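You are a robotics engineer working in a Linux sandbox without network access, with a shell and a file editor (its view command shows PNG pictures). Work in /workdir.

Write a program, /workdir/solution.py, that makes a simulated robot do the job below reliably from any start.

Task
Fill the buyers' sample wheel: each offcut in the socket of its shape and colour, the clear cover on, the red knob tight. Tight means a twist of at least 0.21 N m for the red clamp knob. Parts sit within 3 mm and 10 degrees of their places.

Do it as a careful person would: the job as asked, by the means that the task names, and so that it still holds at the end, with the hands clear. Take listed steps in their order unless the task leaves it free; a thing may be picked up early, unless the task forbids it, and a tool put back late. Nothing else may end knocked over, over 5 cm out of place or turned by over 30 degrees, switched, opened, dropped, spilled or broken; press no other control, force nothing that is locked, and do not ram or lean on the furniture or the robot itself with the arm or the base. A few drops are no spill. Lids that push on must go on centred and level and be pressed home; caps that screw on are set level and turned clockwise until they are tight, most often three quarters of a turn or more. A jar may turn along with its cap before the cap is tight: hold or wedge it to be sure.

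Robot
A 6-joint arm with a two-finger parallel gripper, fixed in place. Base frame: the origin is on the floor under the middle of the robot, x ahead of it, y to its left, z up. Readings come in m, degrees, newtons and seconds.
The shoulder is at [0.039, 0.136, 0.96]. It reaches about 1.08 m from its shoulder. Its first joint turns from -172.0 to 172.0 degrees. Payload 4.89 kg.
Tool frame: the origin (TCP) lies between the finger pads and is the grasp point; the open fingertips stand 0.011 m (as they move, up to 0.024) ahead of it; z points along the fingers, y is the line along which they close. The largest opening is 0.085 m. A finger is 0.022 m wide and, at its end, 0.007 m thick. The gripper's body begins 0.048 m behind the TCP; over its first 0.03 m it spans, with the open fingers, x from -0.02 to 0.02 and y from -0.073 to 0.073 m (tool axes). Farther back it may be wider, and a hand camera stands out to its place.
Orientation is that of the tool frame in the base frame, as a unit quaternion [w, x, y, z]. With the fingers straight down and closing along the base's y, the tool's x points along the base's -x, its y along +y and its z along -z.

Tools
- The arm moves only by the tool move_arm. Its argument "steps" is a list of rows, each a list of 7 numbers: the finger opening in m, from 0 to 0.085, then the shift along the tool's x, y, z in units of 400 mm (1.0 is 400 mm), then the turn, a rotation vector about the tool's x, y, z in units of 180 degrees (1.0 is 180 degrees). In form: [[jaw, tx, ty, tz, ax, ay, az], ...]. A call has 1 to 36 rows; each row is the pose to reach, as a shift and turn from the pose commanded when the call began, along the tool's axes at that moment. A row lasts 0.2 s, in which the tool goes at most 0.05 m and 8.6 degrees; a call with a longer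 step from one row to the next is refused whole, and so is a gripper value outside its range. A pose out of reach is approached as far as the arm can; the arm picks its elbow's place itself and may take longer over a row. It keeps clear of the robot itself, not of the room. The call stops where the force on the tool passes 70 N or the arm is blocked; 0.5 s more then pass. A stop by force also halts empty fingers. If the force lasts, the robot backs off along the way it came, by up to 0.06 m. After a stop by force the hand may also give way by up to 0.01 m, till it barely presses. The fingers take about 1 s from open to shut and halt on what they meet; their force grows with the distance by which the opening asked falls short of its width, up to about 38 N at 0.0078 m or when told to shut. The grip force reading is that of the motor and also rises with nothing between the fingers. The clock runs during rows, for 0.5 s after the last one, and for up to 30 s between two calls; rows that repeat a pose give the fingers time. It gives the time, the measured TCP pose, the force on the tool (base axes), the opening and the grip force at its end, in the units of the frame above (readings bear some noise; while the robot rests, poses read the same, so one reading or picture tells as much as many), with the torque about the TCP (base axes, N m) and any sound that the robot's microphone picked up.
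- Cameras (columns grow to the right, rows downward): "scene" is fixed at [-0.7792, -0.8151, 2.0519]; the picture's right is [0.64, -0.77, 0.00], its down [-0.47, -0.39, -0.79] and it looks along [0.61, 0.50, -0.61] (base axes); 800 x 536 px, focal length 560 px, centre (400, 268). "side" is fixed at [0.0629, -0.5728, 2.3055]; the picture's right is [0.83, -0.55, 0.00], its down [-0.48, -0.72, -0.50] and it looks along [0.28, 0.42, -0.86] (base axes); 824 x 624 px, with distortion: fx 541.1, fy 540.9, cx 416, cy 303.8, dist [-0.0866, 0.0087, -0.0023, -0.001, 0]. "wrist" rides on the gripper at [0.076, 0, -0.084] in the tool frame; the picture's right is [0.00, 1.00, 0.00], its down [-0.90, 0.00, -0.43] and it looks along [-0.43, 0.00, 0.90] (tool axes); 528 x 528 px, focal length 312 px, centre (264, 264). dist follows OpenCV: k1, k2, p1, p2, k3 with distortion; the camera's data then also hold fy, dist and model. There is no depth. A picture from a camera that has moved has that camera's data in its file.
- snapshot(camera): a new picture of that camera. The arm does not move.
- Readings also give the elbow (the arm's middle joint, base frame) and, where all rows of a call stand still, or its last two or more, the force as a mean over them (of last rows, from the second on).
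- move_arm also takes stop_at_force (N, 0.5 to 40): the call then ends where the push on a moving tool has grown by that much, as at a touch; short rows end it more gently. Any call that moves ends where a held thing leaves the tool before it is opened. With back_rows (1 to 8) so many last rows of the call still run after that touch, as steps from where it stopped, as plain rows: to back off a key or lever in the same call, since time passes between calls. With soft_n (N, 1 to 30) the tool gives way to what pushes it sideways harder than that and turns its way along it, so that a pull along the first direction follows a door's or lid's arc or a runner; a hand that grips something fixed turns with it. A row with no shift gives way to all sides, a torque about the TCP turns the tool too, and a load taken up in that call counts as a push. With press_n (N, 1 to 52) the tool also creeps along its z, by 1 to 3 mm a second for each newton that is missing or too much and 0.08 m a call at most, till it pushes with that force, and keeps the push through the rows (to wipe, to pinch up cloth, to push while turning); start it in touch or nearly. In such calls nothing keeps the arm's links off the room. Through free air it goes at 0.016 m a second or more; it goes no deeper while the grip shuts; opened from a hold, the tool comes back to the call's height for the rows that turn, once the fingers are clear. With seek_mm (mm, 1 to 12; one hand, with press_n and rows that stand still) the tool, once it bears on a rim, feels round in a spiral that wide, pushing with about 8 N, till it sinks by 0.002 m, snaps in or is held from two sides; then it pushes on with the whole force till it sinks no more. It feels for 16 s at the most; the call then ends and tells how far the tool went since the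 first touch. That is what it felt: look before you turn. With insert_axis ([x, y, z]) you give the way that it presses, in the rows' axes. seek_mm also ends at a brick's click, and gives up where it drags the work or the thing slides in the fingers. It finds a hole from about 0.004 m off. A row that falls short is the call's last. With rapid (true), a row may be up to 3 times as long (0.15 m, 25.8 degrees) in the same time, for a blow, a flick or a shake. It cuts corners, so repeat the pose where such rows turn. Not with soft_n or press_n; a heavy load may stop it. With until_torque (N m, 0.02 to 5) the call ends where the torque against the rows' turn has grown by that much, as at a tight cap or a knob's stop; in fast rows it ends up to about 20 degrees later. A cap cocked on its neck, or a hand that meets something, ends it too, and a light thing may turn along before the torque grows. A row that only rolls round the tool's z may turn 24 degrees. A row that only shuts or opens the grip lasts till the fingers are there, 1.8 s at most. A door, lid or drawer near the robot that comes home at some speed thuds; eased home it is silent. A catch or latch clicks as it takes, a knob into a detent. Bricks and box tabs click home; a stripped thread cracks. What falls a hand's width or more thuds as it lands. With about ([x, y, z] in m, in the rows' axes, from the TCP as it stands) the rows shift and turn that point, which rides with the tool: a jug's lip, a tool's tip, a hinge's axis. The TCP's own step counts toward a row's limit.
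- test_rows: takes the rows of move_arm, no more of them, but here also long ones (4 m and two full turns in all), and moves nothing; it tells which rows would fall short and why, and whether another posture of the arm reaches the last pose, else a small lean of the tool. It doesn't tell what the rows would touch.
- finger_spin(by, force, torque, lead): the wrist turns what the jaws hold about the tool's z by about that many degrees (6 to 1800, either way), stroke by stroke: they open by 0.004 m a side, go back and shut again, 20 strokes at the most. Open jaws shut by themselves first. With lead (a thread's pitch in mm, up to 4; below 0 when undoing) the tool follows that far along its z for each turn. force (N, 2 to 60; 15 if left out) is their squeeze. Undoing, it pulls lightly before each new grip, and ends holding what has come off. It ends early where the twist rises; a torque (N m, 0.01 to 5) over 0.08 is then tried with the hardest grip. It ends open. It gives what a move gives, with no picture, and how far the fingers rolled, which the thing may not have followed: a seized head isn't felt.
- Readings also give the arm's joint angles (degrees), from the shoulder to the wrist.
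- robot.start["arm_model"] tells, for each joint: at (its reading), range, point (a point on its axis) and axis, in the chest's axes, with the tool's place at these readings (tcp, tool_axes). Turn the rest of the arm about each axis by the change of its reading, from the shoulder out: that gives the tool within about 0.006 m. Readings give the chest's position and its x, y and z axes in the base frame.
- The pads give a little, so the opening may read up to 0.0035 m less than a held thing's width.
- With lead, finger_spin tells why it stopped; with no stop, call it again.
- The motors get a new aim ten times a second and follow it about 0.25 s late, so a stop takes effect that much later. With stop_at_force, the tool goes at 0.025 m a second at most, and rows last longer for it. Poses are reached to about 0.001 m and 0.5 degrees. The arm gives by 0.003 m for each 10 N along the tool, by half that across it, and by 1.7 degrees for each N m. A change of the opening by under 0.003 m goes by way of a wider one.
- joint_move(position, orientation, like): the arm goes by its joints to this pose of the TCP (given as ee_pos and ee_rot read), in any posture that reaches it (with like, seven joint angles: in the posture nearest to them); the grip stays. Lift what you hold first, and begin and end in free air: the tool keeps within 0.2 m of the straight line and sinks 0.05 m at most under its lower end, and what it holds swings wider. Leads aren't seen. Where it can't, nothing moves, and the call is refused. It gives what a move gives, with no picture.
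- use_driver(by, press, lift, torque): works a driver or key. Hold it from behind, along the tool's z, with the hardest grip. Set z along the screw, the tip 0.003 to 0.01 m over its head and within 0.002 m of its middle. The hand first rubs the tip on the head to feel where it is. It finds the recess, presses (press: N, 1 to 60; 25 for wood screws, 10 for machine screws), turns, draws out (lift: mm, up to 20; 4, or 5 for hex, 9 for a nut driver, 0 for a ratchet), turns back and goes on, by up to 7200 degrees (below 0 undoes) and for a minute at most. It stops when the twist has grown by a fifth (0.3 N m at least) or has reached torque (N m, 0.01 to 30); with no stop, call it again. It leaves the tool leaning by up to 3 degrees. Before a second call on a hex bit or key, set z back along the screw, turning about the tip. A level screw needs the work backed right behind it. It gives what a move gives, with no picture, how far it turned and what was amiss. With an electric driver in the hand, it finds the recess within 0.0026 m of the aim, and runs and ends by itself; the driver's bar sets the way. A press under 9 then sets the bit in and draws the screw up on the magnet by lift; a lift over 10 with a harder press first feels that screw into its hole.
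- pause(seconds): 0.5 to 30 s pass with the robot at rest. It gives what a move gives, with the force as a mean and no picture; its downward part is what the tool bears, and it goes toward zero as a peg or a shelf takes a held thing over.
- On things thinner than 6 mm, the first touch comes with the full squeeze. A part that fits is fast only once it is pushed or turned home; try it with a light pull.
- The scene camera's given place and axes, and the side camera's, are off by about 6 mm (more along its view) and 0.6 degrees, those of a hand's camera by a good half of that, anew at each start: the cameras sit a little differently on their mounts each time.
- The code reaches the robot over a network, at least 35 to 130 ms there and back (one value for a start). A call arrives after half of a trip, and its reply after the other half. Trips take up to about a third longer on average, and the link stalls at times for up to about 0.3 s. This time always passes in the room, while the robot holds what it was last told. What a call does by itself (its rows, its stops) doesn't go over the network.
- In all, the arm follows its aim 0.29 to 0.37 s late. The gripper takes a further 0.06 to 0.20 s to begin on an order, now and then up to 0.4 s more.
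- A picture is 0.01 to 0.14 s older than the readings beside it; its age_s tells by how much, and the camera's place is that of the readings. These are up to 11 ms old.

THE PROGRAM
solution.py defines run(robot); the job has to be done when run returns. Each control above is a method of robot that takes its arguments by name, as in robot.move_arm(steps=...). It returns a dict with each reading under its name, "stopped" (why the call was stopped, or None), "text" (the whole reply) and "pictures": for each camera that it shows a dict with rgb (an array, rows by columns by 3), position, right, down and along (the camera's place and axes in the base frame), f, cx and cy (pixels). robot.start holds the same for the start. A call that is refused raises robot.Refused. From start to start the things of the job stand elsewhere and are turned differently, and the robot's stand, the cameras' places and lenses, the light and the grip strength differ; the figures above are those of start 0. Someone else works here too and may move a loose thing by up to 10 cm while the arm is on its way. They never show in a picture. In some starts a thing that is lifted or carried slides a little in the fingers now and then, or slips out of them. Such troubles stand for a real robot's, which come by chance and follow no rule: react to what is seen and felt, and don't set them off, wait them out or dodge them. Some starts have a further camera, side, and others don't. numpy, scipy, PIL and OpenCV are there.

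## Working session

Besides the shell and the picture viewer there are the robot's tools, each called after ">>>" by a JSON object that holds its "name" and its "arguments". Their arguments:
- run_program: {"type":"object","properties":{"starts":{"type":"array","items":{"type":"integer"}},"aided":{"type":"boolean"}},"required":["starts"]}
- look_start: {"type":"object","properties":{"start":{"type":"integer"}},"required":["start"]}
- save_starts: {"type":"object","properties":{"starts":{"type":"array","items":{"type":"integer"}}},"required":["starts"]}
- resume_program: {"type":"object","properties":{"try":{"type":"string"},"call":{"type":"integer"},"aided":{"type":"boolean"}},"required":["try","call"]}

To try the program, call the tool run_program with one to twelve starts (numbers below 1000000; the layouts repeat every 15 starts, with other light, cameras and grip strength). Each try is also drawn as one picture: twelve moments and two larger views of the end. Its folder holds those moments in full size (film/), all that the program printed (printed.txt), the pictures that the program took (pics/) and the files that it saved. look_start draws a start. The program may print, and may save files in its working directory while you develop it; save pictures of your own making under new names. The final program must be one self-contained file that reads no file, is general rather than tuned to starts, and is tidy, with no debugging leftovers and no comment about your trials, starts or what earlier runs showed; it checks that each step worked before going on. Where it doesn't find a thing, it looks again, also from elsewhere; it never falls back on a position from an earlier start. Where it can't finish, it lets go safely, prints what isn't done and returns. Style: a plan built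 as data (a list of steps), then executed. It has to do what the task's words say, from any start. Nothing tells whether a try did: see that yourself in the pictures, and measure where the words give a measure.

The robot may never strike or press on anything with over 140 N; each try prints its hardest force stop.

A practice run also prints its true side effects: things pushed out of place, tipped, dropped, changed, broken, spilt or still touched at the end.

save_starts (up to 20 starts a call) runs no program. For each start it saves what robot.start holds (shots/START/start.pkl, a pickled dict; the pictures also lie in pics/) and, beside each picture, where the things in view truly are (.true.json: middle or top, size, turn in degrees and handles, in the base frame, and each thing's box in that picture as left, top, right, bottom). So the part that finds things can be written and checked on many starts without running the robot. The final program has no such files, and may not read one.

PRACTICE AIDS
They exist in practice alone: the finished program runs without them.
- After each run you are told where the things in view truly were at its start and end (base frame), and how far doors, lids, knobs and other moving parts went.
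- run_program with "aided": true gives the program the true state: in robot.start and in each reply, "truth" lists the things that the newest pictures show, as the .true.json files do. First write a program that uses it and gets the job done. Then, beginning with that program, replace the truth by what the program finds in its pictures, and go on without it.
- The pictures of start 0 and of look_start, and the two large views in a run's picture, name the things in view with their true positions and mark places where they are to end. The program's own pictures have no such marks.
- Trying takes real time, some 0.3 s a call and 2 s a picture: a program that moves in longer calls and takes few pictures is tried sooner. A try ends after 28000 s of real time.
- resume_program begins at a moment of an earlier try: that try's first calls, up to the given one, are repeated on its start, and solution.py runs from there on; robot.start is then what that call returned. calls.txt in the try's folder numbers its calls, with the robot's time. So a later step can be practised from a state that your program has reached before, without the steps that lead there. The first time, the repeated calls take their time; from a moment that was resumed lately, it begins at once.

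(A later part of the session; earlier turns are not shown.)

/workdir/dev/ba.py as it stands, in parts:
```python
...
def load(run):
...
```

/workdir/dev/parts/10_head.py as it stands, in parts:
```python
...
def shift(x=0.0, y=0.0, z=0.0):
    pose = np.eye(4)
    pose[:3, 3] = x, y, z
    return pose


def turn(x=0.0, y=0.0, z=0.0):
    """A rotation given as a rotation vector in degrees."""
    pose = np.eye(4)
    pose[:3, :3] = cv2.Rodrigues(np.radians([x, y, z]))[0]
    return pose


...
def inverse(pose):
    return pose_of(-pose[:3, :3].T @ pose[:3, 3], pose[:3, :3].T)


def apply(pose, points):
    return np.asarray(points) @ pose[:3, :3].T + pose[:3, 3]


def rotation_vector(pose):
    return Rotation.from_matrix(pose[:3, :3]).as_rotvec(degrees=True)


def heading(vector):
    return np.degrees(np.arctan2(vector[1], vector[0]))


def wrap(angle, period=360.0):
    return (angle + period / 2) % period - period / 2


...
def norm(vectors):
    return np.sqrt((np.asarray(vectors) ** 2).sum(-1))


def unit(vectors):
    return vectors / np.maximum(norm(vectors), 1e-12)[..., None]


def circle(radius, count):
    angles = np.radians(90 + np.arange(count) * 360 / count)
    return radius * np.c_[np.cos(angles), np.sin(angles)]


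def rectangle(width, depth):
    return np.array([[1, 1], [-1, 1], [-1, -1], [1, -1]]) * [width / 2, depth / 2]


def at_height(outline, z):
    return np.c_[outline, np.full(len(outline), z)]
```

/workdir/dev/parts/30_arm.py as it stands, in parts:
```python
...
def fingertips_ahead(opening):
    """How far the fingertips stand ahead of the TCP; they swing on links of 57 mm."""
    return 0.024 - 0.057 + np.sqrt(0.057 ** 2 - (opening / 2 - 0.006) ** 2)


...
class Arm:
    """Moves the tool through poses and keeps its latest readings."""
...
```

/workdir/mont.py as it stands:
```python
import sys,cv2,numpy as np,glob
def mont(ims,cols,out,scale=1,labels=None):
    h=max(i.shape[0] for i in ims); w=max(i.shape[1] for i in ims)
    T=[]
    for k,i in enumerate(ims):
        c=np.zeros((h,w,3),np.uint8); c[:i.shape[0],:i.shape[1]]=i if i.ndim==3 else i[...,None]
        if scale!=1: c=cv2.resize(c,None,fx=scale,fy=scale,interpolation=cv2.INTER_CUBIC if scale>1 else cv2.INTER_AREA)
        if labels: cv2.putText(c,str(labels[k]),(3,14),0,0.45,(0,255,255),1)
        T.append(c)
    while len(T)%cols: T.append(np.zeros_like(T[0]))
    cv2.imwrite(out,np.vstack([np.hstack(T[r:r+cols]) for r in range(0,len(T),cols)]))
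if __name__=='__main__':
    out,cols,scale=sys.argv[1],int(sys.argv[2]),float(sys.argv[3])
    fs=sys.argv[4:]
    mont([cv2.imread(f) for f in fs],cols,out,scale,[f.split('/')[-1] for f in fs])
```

>>> {"name": "run_program", "arguments": {"starts": [23,24,25,26,27,28,29], "aided": true}}

```text
start 23: the program ran to its end; ended at 105 s after 84 calls; force stops 0; side effects: none; picture: runs/008_start23/film.png
truly, at the start (base frame, m): sample wheel middle [0.845, -0.413, 0.786], turned -99.0 degrees; brass hexagon middle [0.771, -0.147, 0.764], turned -169.0 degrees; aluminium square middle [0.871, 0.069, 0.76], turned -29.0 degrees; copper round middle [0.693, -0.374, 0.76], turned 66.0 degrees; cast iron pentagon middle [0.58, -0.058, 0.76], turned -83.0 degrees; nylon rod middle [0.901, -0.26, 0.76], turned 75.0 degrees; rusty steel flat middle [0.801, -0.225, 0.764], turned -180.0 degrees; zinc triangle middle [0.645, -0.181, 0.76], turned 103.0 degrees; bakelite oval middle [0.981, -0.069, 0.76], turned 78.0 degrees; lead half round middle [0.771, -0.028, 0.764], turned -88.0 degrees; clear cover disc middle [0.831, -0.647, 0.756], turned -89.0 degrees; red clamp knob middle [0.596, -0.837, 0.749], turned 43.0 degrees
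truly, at the end (base frame, m): sample wheel middle [0.845, -0.413, 0.786], turned -99.0 degrees; brass hexagon middle [0.771, -0.147, 0.764], turned -169.0 degrees; aluminium square middle [0.871, 0.069, 0.76], turned -29.0 degrees; copper round middle [0.693, -0.374, 0.76], turned 66.0 degrees; cast iron pentagon middle [0.546, -0.152, 0.76], turned -79.0 degrees; nylon rod middle [0.901, -0.26, 0.76], turned 75.0 degrees; rusty steel flat middle [0.801, -0.225, 0.764], turned -180.0 degrees; zinc triangle middle [0.645, -0.181, 0.76], turned 103.0 degrees; bakelite oval middle [0.981, -0.069, 0.76], turned 78.0 degrees; lead half round middle [0.771, -0.028, 0.764], turned -88.0 degrees; clear cover disc middle [0.831, -0.647, 0.756], turned -89.0 degrees; red clamp knob middle [0.596, -0.837, 0.749], turned 43.0 degrees; offcut tray middle [0.83, -0.12, 0.746], turned -90.0 degrees

start 24: the program ran to its end; ended at 108 s after 90 calls; force stops 0; side effects: none; picture: runs/008_start24/film.png
truly, at the start (base frame, m): sample wheel middle [0.788, -0.399, 0.786], turned 7.0 degrees; brass hexagon middle [0.82, -0.1, 0.764], turned 54.0 degrees; aluminium square middle [1.025, -0.02, 0.76], turned -10.0 degrees; copper round middle [0.782, -0.157, 0.764], turned 170.0 degrees; cast iron pentagon middle [0.626, -0.114, 0.76], turned -155.0 degrees; nylon rod middle [0.717, -0.017, 0.764], turned -62.0 degrees; rusty steel flat middle [0.621, 0.035, 0.76], turned 151.0 degrees; zinc triangle middle [0.915, -0.242, 0.76], turned 120.0 degrees; bakelite oval middle [0.972, -0.104, 0.76], turned -109.0 degrees; lead half round middle [0.553, -0.315, 0.76], turned 123.0 degrees; clear cover disc middle [0.806, -0.66, 0.756], turned -92.0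 degrees; red clamp knob middle [0.612, -0.637, 0.749], turned 131.0 degrees; offcut tray middle [0.78, -0.12, 0.746], turned -90.0 degrees
truly, at the end (base frame, m): sample wheel middle [0.788, -0.399, 0.786], turned 7.0 degrees; brass hexagon middle [0.82, -0.1, 0.764], turned 54.0 degrees; aluminium square middle [1.025, -0.02, 0.76], turned -10.0 degrees; copper round middle [0.782, -0.157, 0.764], turned 170.0 degrees; cast iron pentagon middle [0.626, -0.114, 0.76], turned -155.0 degrees; nylon rod middle [0.717, -0.017, 0.764], turned -62.0 degrees; rusty steel flat middle [0.621, 0.035, 0.76], turned 151.0 degrees; zinc triangle middle [0.915, -0.242, 0.76], turned 120.0 degrees; bakelite oval middle [0.972, -0.104, 0.76], turned -109.0 degrees; lead half round middle [0.553, -0.315, 0.76], turned 123.0 degrees; clear cover disc middle [0.806, -0.66, 0.756], turned -92.0 degrees; red clamp knob middle [0.612, -0.637, 0.749], turned 131.0 degrees; offcut tray middle [0.78, -0.12, 0.746], turned -90.0 degrees

start 25: the program ran to its end; ended at 98 s after 89 calls; force stops 0; side effects: none; picture: runs/008_start25/film.png
truly, at the start (base frame, m): sample wheel middle [0.73, -0.294, 0.786], turned 103.0 degrees; brass hexagon middle [0.541, -0.24, 0.76], turned 138.0 degrees; aluminium square middle [0.715, -0.062, 0.764], turned 98.0 degrees; copper round middle [0.484, -0.003, 0.76], turned 95.0 degrees; cast iron pentagon middle [0.921, -0.043, 0.76], turned -59.0 degrees; nylon rod middle [0.95, 0.017, 0.76], turned -155.0 degrees; rusty steel flat middle [0.745, 0.176, 0.76], turned 0.0 degrees; zinc triangle middle [0.555, -0.122, 0.76], turned 71.0 degrees; bakelite oval middle [0.56, 0.105, 0.76], turned -87.0 degrees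; lead half round middle [0.668, 0.076, 0.764], turned 123.0 degrees; clear cover disc middle [0.737, -0.539, 0.756], turned -87.0 degrees; red clamp knob middle [0.538, -0.684, 0.749], turned -175.0 degrees; offcut tray middle [0.73, -0.02, 0.746], turned -90.0 degrees
truly, at the end (base frame, m): sample wheel middle [0.73, -0.294, 0.786], turned 103.0 degrees; brass hexagon middle [0.541, -0.24, 0.76], turned 138.0 degrees; aluminium square middle [0.715, -0.062, 0.764], turned 98.0 degrees; copper round middle [0.484, -0.003, 0.76], turned 95.0 degrees; cast iron pentagon middle [0.921, -0.043, 0.76], turned -59.0 degrees; nylon rod middle [0.95, 0.017, 0.76], turned -155.0 degrees; rusty steel flat middle [0.745, 0.176, 0.76], turned 0.0 degrees; zinc triangle middle [0.555, -0.122, 0.76], turned 71.0 degrees; bakelite oval middle [0.56, 0.105, 0.76], turned -87.0 degrees; lead half round middle [0.668, 0.076, 0.764], turned 123.0 degrees; clear cover disc middle [0.737, -0.539, 0.756], turned -87.0 degrees; red clamp knob middle [0.538, -0.684, 0.749], turned -175.0 degrees; offcut tray middle [0.73, -0.02, 0.746], turned -90.0 degrees

start 26: the program ran to its end; ended at 105 s after 84 calls; force stops 0; side effects: none; picture: runs/008_start26/film.png
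truly, at the start (base frame, m): sample wheel middle [0.819, -0.368, 0.786], turned 96.0 degrees; brass hexagon middle [0.645, -0.433, 0.76], turned 33.0 degrees; aluminium square middle [0.743, -0.209, 0.76], turned 133.0 degrees; copper round middle [0.66, 0.01, 0.76], turned -59.0 degrees; cast iron pentagon middle [0.903, -0.152, 0.764], turned 133.0 degrees; nylon rod middle [1.025, -0.054, 0.76], turned -98.0 degrees; rusty steel flat middle [0.978, 0.071, 0.76], turned 167.0 degrees; zinc triangle middle [0.811, 0.084, 0.76], turned -150.0 degrees; bakelite oval middle [0.851, 0.026, 0.764], turned -18.0 degrees; lead half round middle [0.786, 0.002, 0.764], turned -178.0 degrees; clear cover disc middle [0.844, -0.599, 0.756], turned -90.0 degrees; red clamp knob middle [0.573, -0.533, 0.749], turned -68.0 degrees
truly, at the end (base frame, m): sample wheel middle [0.819, -0.368, 0.786], turned 96.0 degrees; brass hexagon middle [0.645, -0.433, 0.76], turned 33.0 degrees; aluminium square middle [0.743, -0.209, 0.76], turned 133.0 degrees; copper round middle [0.66, 0.01, 0.76], turned -59.0 degrees; cast iron pentagon middle [0.903, -0.152, 0.764], turned 133.0 degrees; nylon rod middle [1.025, -0.054, 0.76], turned -98.0 degrees; rusty steel flat middle [0.978, 0.071, 0.76], turned 167.0 degrees; zinc triangle middle [0.811, 0.084, 0.76], turned -150.0 degrees; bakelite oval middle [0.851, 0.026, 0.764], turned -18.0 degrees; lead half round middle [0.786, 0.002, 0.764], turned -178.0 degrees; clear cover disc middle [0.844, -0.599, 0.756], turned -90.0 degrees; red clamp knob middle [0.573, -0.533, 0.749], turned -68.0 degrees; offcut tray middle [0.819, -0.077, 0.746], turned -89.0 degrees

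start 27: the program ran to its end; ended at 112 s after 90 calls; force stops 0; side effects: none; picture: runs/008_start27/film.png
truly, at the start (base frame, m): sample wheel middle [0.787, -0.452, 0.786], turned -90.0 degrees; brass hexagon middle [0.58, -0.315, 0.76], turned -96.0 degrees; aluminium square middle [0.931, -0.197, 0.76], turned -24.0 degrees; copper round middle [0.847, -0.175, 0.764], turned -87.0 degrees; cast iron pentagon middle [0.597, -0.229, 0.76], turned -179.0 degrees; nylon rod middle [0.853, -0.232, 0.764], turned 7.0 degrees; rusty steel flat middle [0.711, 0.021, 0.76], turned -59.0 degrees; zinc triangle middle [0.584, -0.139, 0.76], turned 49.0 degrees; bakelite oval middle [0.788, -0.187, 0.764], turned 47.0 degrees; lead half round middle [0.634, -0.338, 0.76], turned 44.0 degrees; clear cover disc middle [0.767, -0.74, 0.756], turned 27.0 degrees; red clamp knob middle [0.899, -0.596, 0.749], turned 8.0 degrees; offcut tray middle [0.78, -0.17, 0.746], turned -90.0 degrees
truly, at the end (base frame, m): sample wheel middle [0.787, -0.452, 0.786], turned -90.0 degrees; brass hexagon middle [0.58, -0.315, 0.76], turned -96.0 degrees; aluminium square middle [0.931, -0.197, 0.76], turned -24.0 degrees; copper round middle [0.847, -0.175, 0.764], turned -87.0 degrees; cast iron pentagon middle [0.597, -0.229, 0.76], turned -179.0 degrees; nylon rod middle [0.853, -0.232, 0.764], turned 7.0 degrees; rusty steel flat middle [0.711, 0.021, 0.76], turned -59.0 degrees; zinc triangle middle [0.584, -0.139, 0.76], turned 49.0 degrees; bakelite oval middle [0.788, -0.187, 0.764], turned 47.0 degrees; lead half round middle [0.634, -0.338, 0.76], turned 44.0 degrees; clear cover disc middle [0.767, -0.74, 0.756], turned 27.0 degrees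; red clamp knob middle [0.899, -0.596, 0.749], turned 8.0 degrees; offcut tray middle [0.78, -0.17, 0.746], turned -90.0 degrees

start 28: the program ran to its end; ended at 90 s after 83 calls; force stops 0; side effects: none; picture: runs/008_start28/film.png
truly, at the start (base frame, m): sample wheel middle [0.54, -0.337, 0.786], turned -98.0 degrees; brass hexagon middle [0.734, -0.161, 0.764], turned -111.0 degrees; aluminium square middle [0.472, -0.04, 0.76], turned -120.0 degrees; copper round middle [0.561, 0.04, 0.76], turned 39.0 degrees; cast iron pentagon middle [0.783, -0.433, 0.76], turned -51.0 degrees; nylon rod middle [0.773, -0.149, 0.764], turned -158.0 degrees; rusty steel flat middle [0.982, -0.077, 0.76], turned -50.0 degrees; zinc triangle middle [0.539, -0.136, 0.76], turned 41.0 degrees; bakelite oval middle [0.668, -0.027, 0.764], turned -135.0 degrees; lead half round middle [0.641, 0.122, 0.76], turned 140.0 degrees; clear cover disc middle [0.751, -0.595, 0.756], turned -89.0 degrees; red clamp knob middle [0.6, -0.554, 0.749], turned 154.0 degrees
truly, at the end (base frame, m): sample wheel middle [0.54, -0.337, 0.786], turned -98.0 degrees; brass hexagon middle [0.734, -0.161, 0.764], turned -111.0 degrees; aluminium square middle [0.472, -0.04, 0.76], turned -120.0 degrees; copper round middle [0.561, 0.04, 0.76], turned 39.0 degrees; cast iron pentagon middle [0.783, -0.433, 0.76], turned -51.0 degrees; nylon rod middle [0.773, -0.149, 0.764], turned -158.0 degrees; rusty steel flat middle [0.982, -0.077, 0.76], turned -50.0 degrees; zinc triangle middle [0.539, -0.136, 0.76], turned 41.0 degrees; bakelite oval middle [0.668, -0.027, 0.764], turned -135.0 degrees; lead half round middle [0.641, 0.122, 0.76], turned 140.0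 degrees; clear cover disc middle [0.751, -0.595, 0.756], turned -89.0 degrees; red clamp knob middle [0.6, -0.554, 0.749], turned 154.0 degrees; offcut tray middle [0.73, -0.07, 0.746], turned -90.0 degrees

start 29: the program ran to its end; ended at 118 s after 90 calls; force stops 0; side effects: none; picture: runs/008_start29/film.png
truly, at the start (base frame, m): sample wheel middle [0.58, -0.309, 0.786], turned -6.0 degrees; brass hexagon middle [0.633, -0.114, 0.76], turned -138.0 degrees; aluminium square middle [1.039, -0.015, 0.76], turned -85.0 degrees; copper round middle [0.916, -0.028, 0.76], turned 53.0 degrees; cast iron pentagon middle [0.795, -0.375, 0.76], turned -73.0 degrees; nylon rod middle [0.684, -0.063, 0.764], turned -161.0 degrees; rusty steel flat middle [0.893, -0.343, 0.76], turned -111.0 degrees; zinc triangle middle [0.69, 0.011, 0.764], turned -65.0 degrees; bakelite oval middle [0.804, 0.152, 0.76], turned -100.0 degrees; lead half round middle [0.823, -0.309, 0.76], turned -176.0 degrees; clear cover disc middle [0.794, -0.549, 0.756], turned -90.0 degrees; red clamp knob middle [0.74, -0.771, 0.749], turned -28.0 degrees; offcut tray middle [0.773, -0.05, 0.746], turned -88.0 degrees
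truly, at the end (base frame, m): sample wheel middle [0.58, -0.309, 0.786], turned -6.0 degrees; brass hexagon middle [0.633, -0.114, 0.76], turned -138.0 degrees; aluminium square middle [1.039, -0.015, 0.76], turned -85.0 degrees; copper round middle [0.916, -0.028, 0.76], turned 53.0 degrees; cast iron pentagon middle [0.795, -0.375, 0.76], turned -73.0 degrees; nylon rod middle [0.684, -0.063, 0.764], turned -161.0 degrees; rusty steel flat middle [0.893, -0.343, 0.76], turned -111.0 degrees; zinc triangle middle [0.69, 0.011, 0.764], turned -65.0 degrees; bakelite oval middle [0.804, 0.152, 0.76], turned -100.0 degrees; lead half round middle [0.823, -0.309, 0.76], turned -176.0 degrees; clear cover disc middle [0.794, -0.549, 0.756], turned -90.0 degrees; red clamp knob middle [0.74, -0.771, 0.749], turned -28.0 degrees; offcut tray middle [0.773, -0.05, 0.746], turned -88.0 degrees
```

```bash
cd /workdir
cat > dev/data.py <<'EOF'
import pickle,glob,numpy as np
KEY={'sample wheel':'wheel','brass hexagon':'brass','aluminium square':'aluminium','copper round':'copper','cast iron pentagon':'iron','nylon rod':'nylon','rusty steel flat':'steel','zinc triangle':'zinc','bakelite oval':'bakelite','lead half round':'lead','clear cover disc':'cover','red clamp knob':'knob'}
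RUNS=sorted(glob.glob('/workdir/runs/00[78]_start*'))
def read(run):
    L=pickle.load(open(run+'/log.pkl','rb')); T={}; P=[]
    for n,k,r,_ in L:
        for t in r.get('truth',[]): T.setdefault(KEY.get(t['name'],t['name']),t)
        if 'ee_pos' in r: last=r
        if n=='snapshot': P.append((k.get('tag',''),r['pictures']['wrist'],last,r.get('truth')))
    return T,P
EOF
cd dev; python3 -c "
from data import *
import sys; sys.path.insert(0,'..')
from mont import mont
for r in RUNS:
    T,P=read(r); print(r[-2:],[(k,T[k]['centre'][:2],T[k]['yaw']) for k in ('sample wheel leaflet','cover tray','offcut tray') if k in T])
print({k:(t['size'],t['foot_top_z']) for k,t in T.items() if k not in KEY.values()})
T,P=read(RUNS[4])
mont([p[1]['rgb'][...,::-1] for p in P[:12]],4,'../v/a.png',0.85)
"
```

```text
15 [('sample wheel leaflet', [1.093, -0.361], -90.0), ('cover tray', [0.846, -0.654], -86.0), ('offcut tray', [0.83, -0.07], -90.0)]
16 [('sample wheel leaflet', [1.157, -0.249], -90.0), ('cover tray', [0.88, -0.525], -90.0), ('offcut tray', [0.88, 0.03], -90.0)]
17 [('sample wheel leaflet', [1.074, -0.281], -88.0), ('cover tray', [0.808, -0.58], -91.0), ('offcut tray', [0.78, -0.02], -90.0)]
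18 [('sample wheel leaflet', [0.995, -0.275], -96.0), ('cover tray', [0.729, -0.521], -92.0), ('offcut tray', [0.73, 0.03], -90.0)]
19 [('sample wheel leaflet', [1.12, -0.296], -92.0), ('cover tray', [0.856, -0.587], -94.0), ('offcut tray', [0.83, -0.02], -90.0)]
20 [('sample wheel leaflet', [1.056, -0.263], -90.0), ('cover tray', [0.765, -0.561], -94.0), ('offcut tray', [0.78, -0.02], -90.0)]
21 [('sample wheel leaflet', [1.002, -0.302], -92.0), ('cover tray', [0.739, -0.612], -89.0), ('offcut tray', [0.73, -0.02], -90.0)]
22 [('sample wheel leaflet', [1.062, -0.254], -92.0), ('cover tray', [0.792, -0.54], -79.0), ('offcut tray', [0.78, 0.03], -90.0)]
23 [('sample wheel leaflet', [1.118, -0.375], -91.0), ('cover tray', [0.817, -0.673], -89.0), ('offcut tray', [0.83, -0.12], -90.0)]
24 [('sample wheel leaflet', [1.055, -0.359], -93.0), ('cover tray', [0.791, -0.685], -92.0), ('offcut tray', [0.78, -0.12], -90.0)]
25 [('sample wheel leaflet', [0.976, -0.305], -90.0), ('cover tray', [0.724, -0.566], -87.0), ('offcut tray', [0.73, -0.02], -90.0)]
26 [('sample wheel leaflet', [1.081, -0.348], -95.0), ('cover tray', [0.83, -0.625], -90.0), ('offcut tray', [0.819, -0.077], -89.0)]
27 [('sample wheel leaflet', [1.046, -0.471], -91.0), ('cover tray', [0.784, -0.749], -90.0), ('offcut tray', [0.78, -0.17], -90.0)]
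28 [('sample wheel leaflet', [1.02, -0.372], -93.0), ('cover tray', [0.737, -0.621], -89.0), ('offcut tray', [0.73, -0.07], -90.0)]
29 [('sample wheel leaflet', [1.055, -0.298], -90.0), ('cover tray', [0.78, -0.575], -90.0), ('offcut tray', [0.773, -0.05], -88.0)]
{'offcut tray': ([0.23, 0.21, 0.012], [0.74, 0.752]), 'sample wheel leaflet': ([0.42, 0.193, 0.265], [0.74, 1.005]), 'cover tray': ([0.24, 0.22, 0.012], [0.74, 0.752]), 'motor stand': ([0.2, 0.11, 0.11], [0.43, 0.54]), 'white thrust sleeve': ([0.018, 0.018, 0.02], [0.434, 0.454]), 'black stud sleeve': ([0.014, 0.014, 0.024], [0.434, 0.458]), 'yellow capacitor': ([0.026, 0.025, 0.05], [0.438, 0.488]), 'rotor': ([0.03, 0.03, 0.134], [0.442, 0.576]), 'wound stator': ([0.102, 0.058, 0.036], [0.438, 0.474]), 'red spinner': ([0.02, 0.02, 0.02], [0.438, 0.458])}
```

View /workdir/v/a.png

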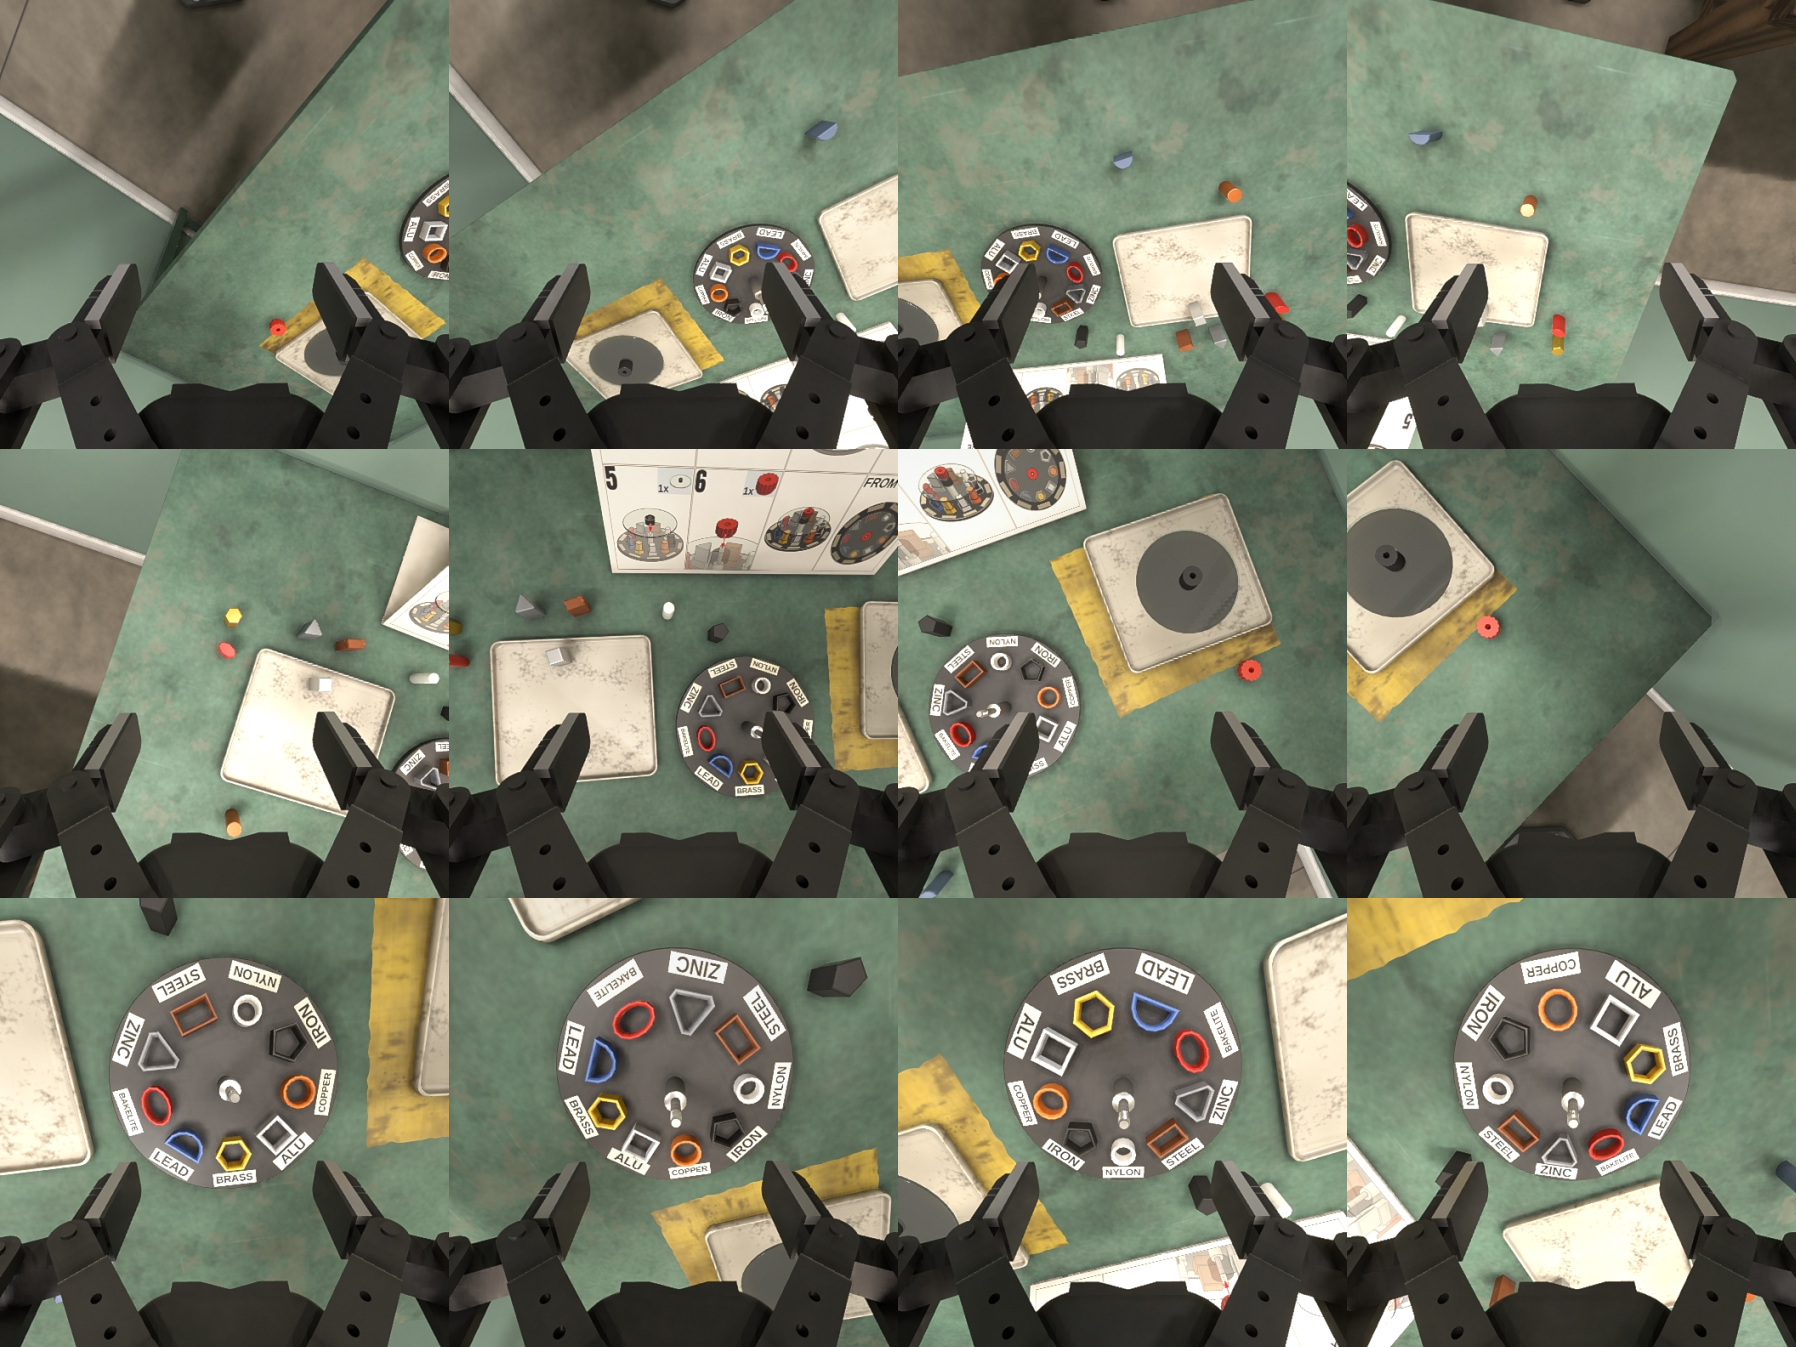

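```bash
cd /workdir
cat > dev/parts/20_parts.py <<'EOF'
# ---------------------------------------------------------------------------- the parts

BENCH = 0.74
TRAY_FLOOR, TRAY_RIM = 0.004, 0.012
LEAFLET_WIDTH, LEAFLET_DEPTH, LEAFLET_HEIGHT = 0.42, 0.193, 0.265
# The wheel, in its own frame: the origin is on the bench under the post.
WHEEL_RADIUS, WHEEL_TOP, COLLAR_TOP, SOCKET_CIRCLE = 0.108, 0.012, 0.026, 0.066
SHOULDER_TOP, STUD_TOP = 0.053, 0.092
LABEL_CIRCLE, LABEL_SIZE = 0.0965, (0.0455, 0.0155)
THREAD_START, THREAD_PITCH_MM = 0.0846, 1.25
TIGHT, TIGHTEN_TO = 0.21, 0.3           # N m


@dataclass(eq=False)
class Part:
    """A convex prism; its frame has the origin in the middle of its foot and z along its axis."""
    name: str
    outline: np.ndarray                 # counterclockwise
    height: float
    symmetry: int                       # equal orientations in a full turn; 0 for a round part
    colour: tuple                       # log(R/G), log(B/G), log brightness over the bench's
    seat: float                         # height of its foot in the wheel
    socket: float | None = None         # bearing of its socket on the wheel
    grips: tuple = (0,)                 # turns of the closing line from the part's y
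    bare: float = 0.017                 # the fingers keep this far above its foot
    flange: float = 0.0                 # radius of a disc round its foot


def offcut(name, outline, symmetry, colour, socket, grips=(0,)):
    return Part(name, outline, 0.04, symmetry, colour, WHEEL_TOP, socket, grips)


HALF_ROUND = np.array([[0.014 * np.cos(a), 0.014 * np.sin(a) - 0.007] for a in np.linspace(0, np.pi, 11)])
OFFCUTS = [                             # in the order that the leaflet shows
    offcut("copper round", circle(0.011, 20), 0, (0, 0, 0), -10),
    offcut("aluminium square", rectangle(0.02, 0.02), 4, (0, 0, 0), -50),
    offcut("brass hexagon", circle(0.0127, 6)[::-1, ::-1], 6, (0, 0, 0), -90),
    offcut("rusty steel flat", rectangle(0.026, 0.014), 2, (0, 0, 0), 110, (0, 90)),
    offcut("nylon rod", circle(0.008, 16), 0, (0, 0, 0), 70),
    offcut("cast iron pentagon", circle(0.013, 5), 5, (0, 0, 0), 30),
    offcut("lead half round", HALF_ROUND, 1, (0, 0, 0), 230, (0, 90)),
    offcut("bakelite oval", circle(1, 20) * [0.014, 0.0085], 2, (0, 0, 0), 190, (0, 90)),
    offcut("zinc triangle", circle(0.015, 3), 3, (0, 0, 0), 150)]
COVER = Part("clear cover", circle(0.015, 24), 0.024, 0, (0, 0, 0), SHOULDER_TOP, bare=0.0065, flange=0.082)
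KNOB = Part("red clamp knob", circle(0.0157, 24), 0.018, 0, (0, 0, 0), SHOULDER_TOP + COVER.height, bare=0.003)
PARTS = [*OFFCUTS, COVER, KNOB]


def socket_frame(part):
    """The seated part in the wheel's frame; an offcut's y points at the post."""
    if part.socket is None:
        return shift(z=part.seat)
    return turn(z=part.socket) @ shift(SOCKET_CIRCLE, 0, part.seat) @ turn(z=90)


EOF
cat > dev/parts/40_view.py <<'EOF'
# ---------------------------------------------------------------------------- pictures

def block(xs, ys, zs):
    return np.array([[x, y, z] for x in xs for y in ys for z in zs])


def sample(image, pixels):
    """The image at pixel positions of any shape (..., 2), interpolated."""
    flat = pixels.reshape(-1, 2).astype(np.float32)
    count = len(flat)
    grid = np.resize(flat, (count // 1024 + 1, 1024, 2))
    values = cv2.remap(image, grid, None, cv2.INTER_LINEAR, borderMode=cv2.BORDER_CONSTANT)
    return values.reshape(-1, *image.shape[2:])[:count].reshape(*pixels.shape[:-1], *image.shape[2:])


class View:
    """A wrist picture, with what is needed to project into it."""

    def __init__(self, picture, reported, arm):
        self.reported, self.arm = reported, arm
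        self.tool, self.opening = arm.tool, arm.opening
        self.focal = picture["f"]
        self.centre = np.array([picture["cx"], picture["cy"]]) - 0.5
        self.rgb = cv2.GaussianBlur(picture["rgb"].astype(np.float32), (0, 0), 0.7)
        logs = np.log(self.rgb + 12)
        self.tint = np.dstack([logs[..., 0] - logs[..., 1], logs[..., 2] - logs[..., 1], logs.mean(-1)])
        self.contrast = self.tint * np.float32([2.5, 2.5, 1])
        self.mask_gripper()

    @property
    def camera(self):
        return self.reported @ self.arm.mount

    def pixels(self, in_camera):
        return in_camera[..., :2] / np.maximum(in_camera[..., 2:], 0.01) * self.focal + self.centre

    def project(self, points):
        return self.pixels(apply(inverse(self.camera), points))

    def mask_gripper(self):
        tip, pad = fingertips_ahead(self.opening), self.opening / 2 + 0.001
        blocks = [block([-0.02, 0.02], [-0.04, 0.04], [-0.049, -0.075])]
        for side in (-1, 1):
            blocks.append(np.vstack([block([-0.012, 0.012], side * (pad + np.array([0, 0.008])), [tip + 0.001]),
                                     block([-0.012, 0.012], side * (pad + np.array([0, 0.016])), [tip - 0.038])]))
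            blocks.append(np.vstack([block([-0.02, 0.02], side * (pad + np.array([-0.003, 0.045])), [tip - 0.04]),
                                     block([-0.02, 0.02], side * np.array([0.005, 0.075]), [-0.075])]))
        self.free = np.zeros(self.rgb.shape[:2], np.float32)
        self.free[2:-2, 2:-2] = 1
        for corners in blocks:
            hull = cv2.convexHull(self.project(apply(self.tool, corners)).astype(np.int32))
            cv2.fillConvexPoly(self.free, hull, 0)

    def shows(self, pixels):
        return sample(self.free, pixels) > 0.99


def along_edges(starts, ends, spacing):
    """Points spread over straight edges, their directions, and the edge that each lies on."""
    counts = np.maximum(1, np.round(norm(ends - starts) / spacing)).astype(int)
    edge = np.repeat(np.arange(len(counts)), counts)
    share = (np.concatenate([np.arange(count) for count in counts]) + 0.5) / counts[edge]
    return starts[edge] + share[:, None] * (ends - starts)[edge], unit(ends - starts)[edge], edge


def edge_pixels(view, to_camera, points, directions):
    """Where edge points fall in the picture, and the normals that point to their right."""
    pixels = view.pixels(apply(to_camera, points))
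    tangent = unit(view.pixels(apply(to_camera, points + 0.001 * directions)) - pixels)
    return pixels, np.stack([-tangent[:, 1], tangent[:, 0]], -1)


def nearest_edges(view, pixels, normals, reach, bright_inside):
    """For each point, the offset along its normal to the best edge within reach, and its strength."""
    offsets = np.arange(-reach - 1, reach + 1.01, 0.5)
    spots = pixels[:, None] + offsets[:, None] * normals[:, None]
    tangents = normals[:, None, ::-1] * [1, -1]
    image = view.rgb / 100 if bright_inside else view.contrast
    profile = sum(sample(image, spots + k * tangents) for k in (-1, 0, 1)) / 3
    steps = profile[:, :-2] - profile[:, 2:]
    slope = steps.mean(-1) if bright_inside else norm(steps)
    offsets = offsets[1:-1]
    peaks = (slope[:, 1:-1] >= slope[:, :-2]) & (slope[:, 1:-1] > slope[:, 2:])
    merit = peaks * np.sqrt(np.maximum(slope[:, 1:-1], 0)) * np.exp(-0.5 * (offsets[1:-1] / reach) ** 2)
    best, rows = merit.argmax(1) + 1, np.arange(len(pixels))
    before, peak, after = slope[rows, best - 1], slope[rows, best], slope[rows, best + 1]
    fine = np.clip(0.5 * (before - after) / np.minimum(before - 2 * peak + after, -1e-6), -0.5, 0.5)
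    return offsets[best] + 0.5 * fine, peak * (merit.max(1) > 0)


def fit_edges(views, edges, to_camera, spread, reaches, bright_inside=False):
    """Find the parameters that lay a model's edges on those in the pictures.

    edges(eye) gives the model's points and directions as seen from a place in its frame;
    to_camera(view, parameters) its pose in a camera. The parameters start at zero and are
    expected within their spread. Also returns the share of the edge points that found an edge.
    """
    spread = np.asarray(spread, float)
    scaled, support = np.zeros(len(spread)), 0.0
    for reach in reaches:
        slopes, misses, strengths = [], [], []
        for view in views:
            pose = to_camera(view, scaled * spread)
            points, directions = edges(inverse(pose)[:3, 3])
            pixels, normals = edge_pixels(view, pose, points, directions)
            seen = view.shows(pixels)
            if seen.sum() < 8:
                continue
            points, pixels, normals = points[seen], pixels[seen], normals[seen]
            miss, strength = nearest_edges(view, pixels, normals, reach, bright_inside)
            nudged = [view.pixels(apply(to_camera(view, (scaled + 0.01 * axis) * spread), points))
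                      for axis in np.eye(len(spread))]
            slopes.append(((np.array(nudged) - pixels) * normals).sum(-1).T / 0.01)
            misses.append(miss)
            strengths.append(strength)
        if not slopes:
            break
        slopes, misses, strengths = map(np.concatenate, (slopes, misses, strengths))
        trust = np.clip(strengths / (0.25 if bright_inside else 0.1), 0, 1) ** 2
        step = np.zeros(len(spread))
        for scale in (reach / 2, reach / 3, reach / 4, reach / 4):
            weights = trust / (1 + ((misses - slopes @ step) / scale) ** 2) ** 2
            normal = slopes.T @ (slopes * weights[:, None]) + np.eye(len(spread))
            step = np.linalg.solve(normal, slopes.T @ (weights * misses) - scaled)
        scaled = scaled + step
        support = np.mean((np.abs(misses - slopes @ step) < 0.9) & (trust > 0.2))
    return scaled * spread, support


def nudge(parameters):
    """A small pose change from three shifts and three turns."""
    return shift(*parameters[:3]) @ turn(*parameters[3:6])


def label_edges(_eye=None):
    corners = at_height(rectangle(*LABEL_SIZE), WHEEL_TOP)
    labels = [apply(turn(z=part.socket) @ shift(LABEL_CIRCLE) @ turn(z=90), corners) for part in OFFCUTS]
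    ends = [np.roll(label, -1, 0) for label in labels]
    return along_edges(np.vstack(labels), np.vstack(ends), 0.005)[:2]


def fit_wheel(views, wheel, reaches=(4, 2, 1.5)):
    """The wheel's pose from its labels, and the share of their edges that was found."""
    def moved(p):
        return wheel @ shift(p[0], p[1]) @ turn(z=p[2])
    found, support = fit_edges(views, label_edges, lambda view, p: inverse(view.camera) @ moved(p),
                               [0.005, 0.005, 3], reaches, bright_inside=True)
    return moved(found), support


def fit_mount(views, wheel, mount):
    """The camera's mounting error and the wheel's pose, from views with the hand turned."""
    def moved(p):
        return wheel @ shift(p[6], p[7]) @ turn(z=p[8])
    found, support = fit_edges(views, label_edges,
                               lambda view, p: inverse(view.reported @ mount @ nudge(p)) @ moved(p),
                               [0.004] * 3 + [0.5] * 3 + [0.005, 0.005, 3], (10, 8, 5, 3, 2, 1.5),
                               bright_inside=True)
    return mount @ nudge(found), moved(found), support


EOF
cat > dev/lib.py <<'EOF'
import glob,sys,time
sys.path.insert(0,'/workdir'); sys.path.insert(0,'/workdir/dev')
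exec(compile(''.join(open(f).read() for f in sorted(glob.glob('/workdir/dev/parts/*.py'))),'/workdir/dev/all.py','exec'))
open('/workdir/dev/all.py','w').write(''.join(open(f).read() for f in sorted(glob.glob('/workdir/dev/parts/*.py'))))
from data import *
from mont import mont
np.set_printoptions(precision=2,suppress=True,linewidth=200)
class FakeRobot:
    def snapshot(s,camera): return {'pictures':{'wrist':s.pic}}
def views_of(run,mount=None,only=None):
    T,P=read(run); r=FakeRobot(); r.start=P[0][2]; a=Arm(r); V=[]
    if mount is not None: a.mount=mount
    for tag,pic,last,truth in P:
        if only and not tag.startswith(only): continue
        a.read(last); r.pic=pic; v=a.snapshot(); v.tag=tag; v.raw=pic['rgb']; v.truth={KEY.get(t['name'],t['name']):t for t in truth or []}; V.append(v)
    return T,V,a
def short(p): return {'clear cover':'cover','red clamp knob':'knob'}.get(p.name) or KEY[p.name]
def true_pose(p,t):
    o=p.outline; mid=(o.max(0)+o.min(0))/2
    return shift(*t['centre'][:2],t['foot_top_z'][0])@turn(z=t['yaw'])@shift(-mid[0],-mid[1])
EOF
cat > dev/t5.py <<'EOF'
from lib import *
import lib
M={}
for run in RUNS:
    T,V,a=views_of(run,only='calib')
    W=shift(*T['wheel']['centre'][:2],BENCH)@turn(z=T['wheel']['yaw'])
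    t=time.time(); m,w,s=fit_mount(V,W,a.mount); t=time.time()-t
    # also free label geometry / height
    def tc(view,p):
        return inverse(view.reported@m@nudge(p))@w@shift(p[6],p[7],p[9])@turn(z=p[8])@np.diag([1+p[10],1+p[10],1,1])
    f,s2=fit_edges(V,label_edges,tc,[0.004]*3+[0.5]*3+[0.005,0.005,3,0.003,0.02],(2,1.5,1.5),True)
    a.mount=m; R=[]
    for v in V:
        P,D=label_edges(); px,n=edge_pixels(v,inverse(v.camera)@w,P,D); ms,st=nearest_edges(v,px,n,2,True)
        rad=np.abs((unit(P[:,:2])*D[:,:2]).sum(1)); out=(np.cross(D,[0,0,1])[:,:2]*unit(P[:,:2])).sum(1)
        R.append([np.median(ms[k&(st>0.2)]) for k in (rad>0.8,out>0.8,out<-0.8)])
    print(run[-2:],m[:3,3]*1e3,rotation_vector(m),(w[:2,3]-W[:2,3])*1e3,'%.1f'%wrap(heading(w[:3,0])-heading(W[:3,0])),'sup %.2f %.2f t %.1f'%(s,s2,t),'dz %.2f scale %.4f'%(f[9]*1e3,f[10]),np.mean(R,0))
    M[run]=m
pickle.dump(M,open('/workdir/dev/mounts.pkl','wb'))
EOF
cd dev; python3 t5.py
```

```text
15 [-2.65  2.46  4.32] [ 0.04 -0.25 -0.04] [ 0.68 -0.54] 0.3 sup 0.80 0.80 t 0.1 dz 1.33 scale -0.0026 [-0.33 -0.12 -0.96]
16 [-0.44 -0.62 -0.11] [-0.31 -0.18  0.03] [-1.25  0.12] 0.3 sup 0.78 0.77 t 0.1 dz -0.19 scale -0.0024 [-0.36 -0.04 -1.01]
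17 [ 0.82  2.26 -2.35] [-0.08  0.27  0.03] [0.2  0.55] 0.1 sup 0.73 0.74 t 0.2 dz 1.19 scale 0.0028 [-0.34 -0.03 -1.07]
18 [-0.52  3.07 -7.95] [-0.26  0.21  0.06] [ 0.85 -0.32] 0.2 sup 0.77 0.77 t 0.2 dz 1.22 scale -0.0062 [-0.36 -0.07 -1.04]
19 [ -1.69   1.2  -15.35] [-0.1   0.25  0.03] [-0.29 -0.23] 0.6 sup 0.74 0.73 t 0.1 dz -0.03 scale -0.0003 [-0.39 -0.07 -1.06]
20 [-2.23 -0.77 -2.3 ] [-0.02  0.04 -0.09] [-0.29  0.85] -0.7 sup 0.73 0.73 t 0.1 dz -1.20 scale 0.0022 [-0.39 -0.02 -1.15]
21 [-0.32 -3.49 -3.47] [0.15 0.08 0.03] [-0.57 -0.81] 0.3 sup 0.72 0.71 t 0.1 dz -0.86 scale 0.0005 [-0.38 -0.   -1.18]
22 [ 0.11  3.28 -1.32] [-0.27  0.03  0.05] [-0.13 -0.85] -0.0 sup 0.61 0.58 t 0.1 dz 0.62 scale -0.0016 [-0.47 -0.03 -1.37]
23 [-0.33 -1.05  4.97] [-0.1  -0.12  0.2 ] [0.04 1.05] -0.3 sup 0.63 0.62 t 0.1 dz -0.73 scale 0.0055 [-0.51 -0.03 -1.37]
24 [0.95 1.45 0.73] [-0.35 -0.09  0.14] [ 0.18 -0.13] 0.4 sup 0.74 0.74 t 0.1 dz 0.87 scale -0.0013 [-0.35 -0.   -1.16]
25 [-2.15 -3.6   0.75] [ 0.1  -0.02  0.08] [ 0.46 -0.64] 0.6 sup 0.78 0.79 t 0.1 dz -0.12 scale 0.0010 [-0.31 -0.01 -1.04]
26 [ 0.68 -1.4  -3.23] [-0.03  0.03  0.13] [-0.86  0.32] -0.1 sup 0.62 0.61 t 0.1 dz 0.51 scale -0.0029 [-0.5  -0.01 -1.38]
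27 [-3.21 -3.71 -2.01] [ 0.07 -0.18 -0.04] [0.68 0.04] 0.4 sup 0.75 0.75 t 0.2 dz 0.72 scale -0.0023 [-0.35 -0.04 -1.15]
28 [ 1.71 -3.98  0.88] [-0.04  0.13  0.04] [0.99 0.54] -0.1 sup 0.68 0.68 t 0.1 dz 0.25 scale 0.0006 [-0.42  0.   -1.27]
29 [-0.56 -0.25  5.66] [ 0.09 -0.1   0.06] [ 0.78 -0.22] 0.6 sup 0.76 0.76 t 0.1 dz -0.28 scale 0.0006 [-0.33 -0.01 -1.14]
```

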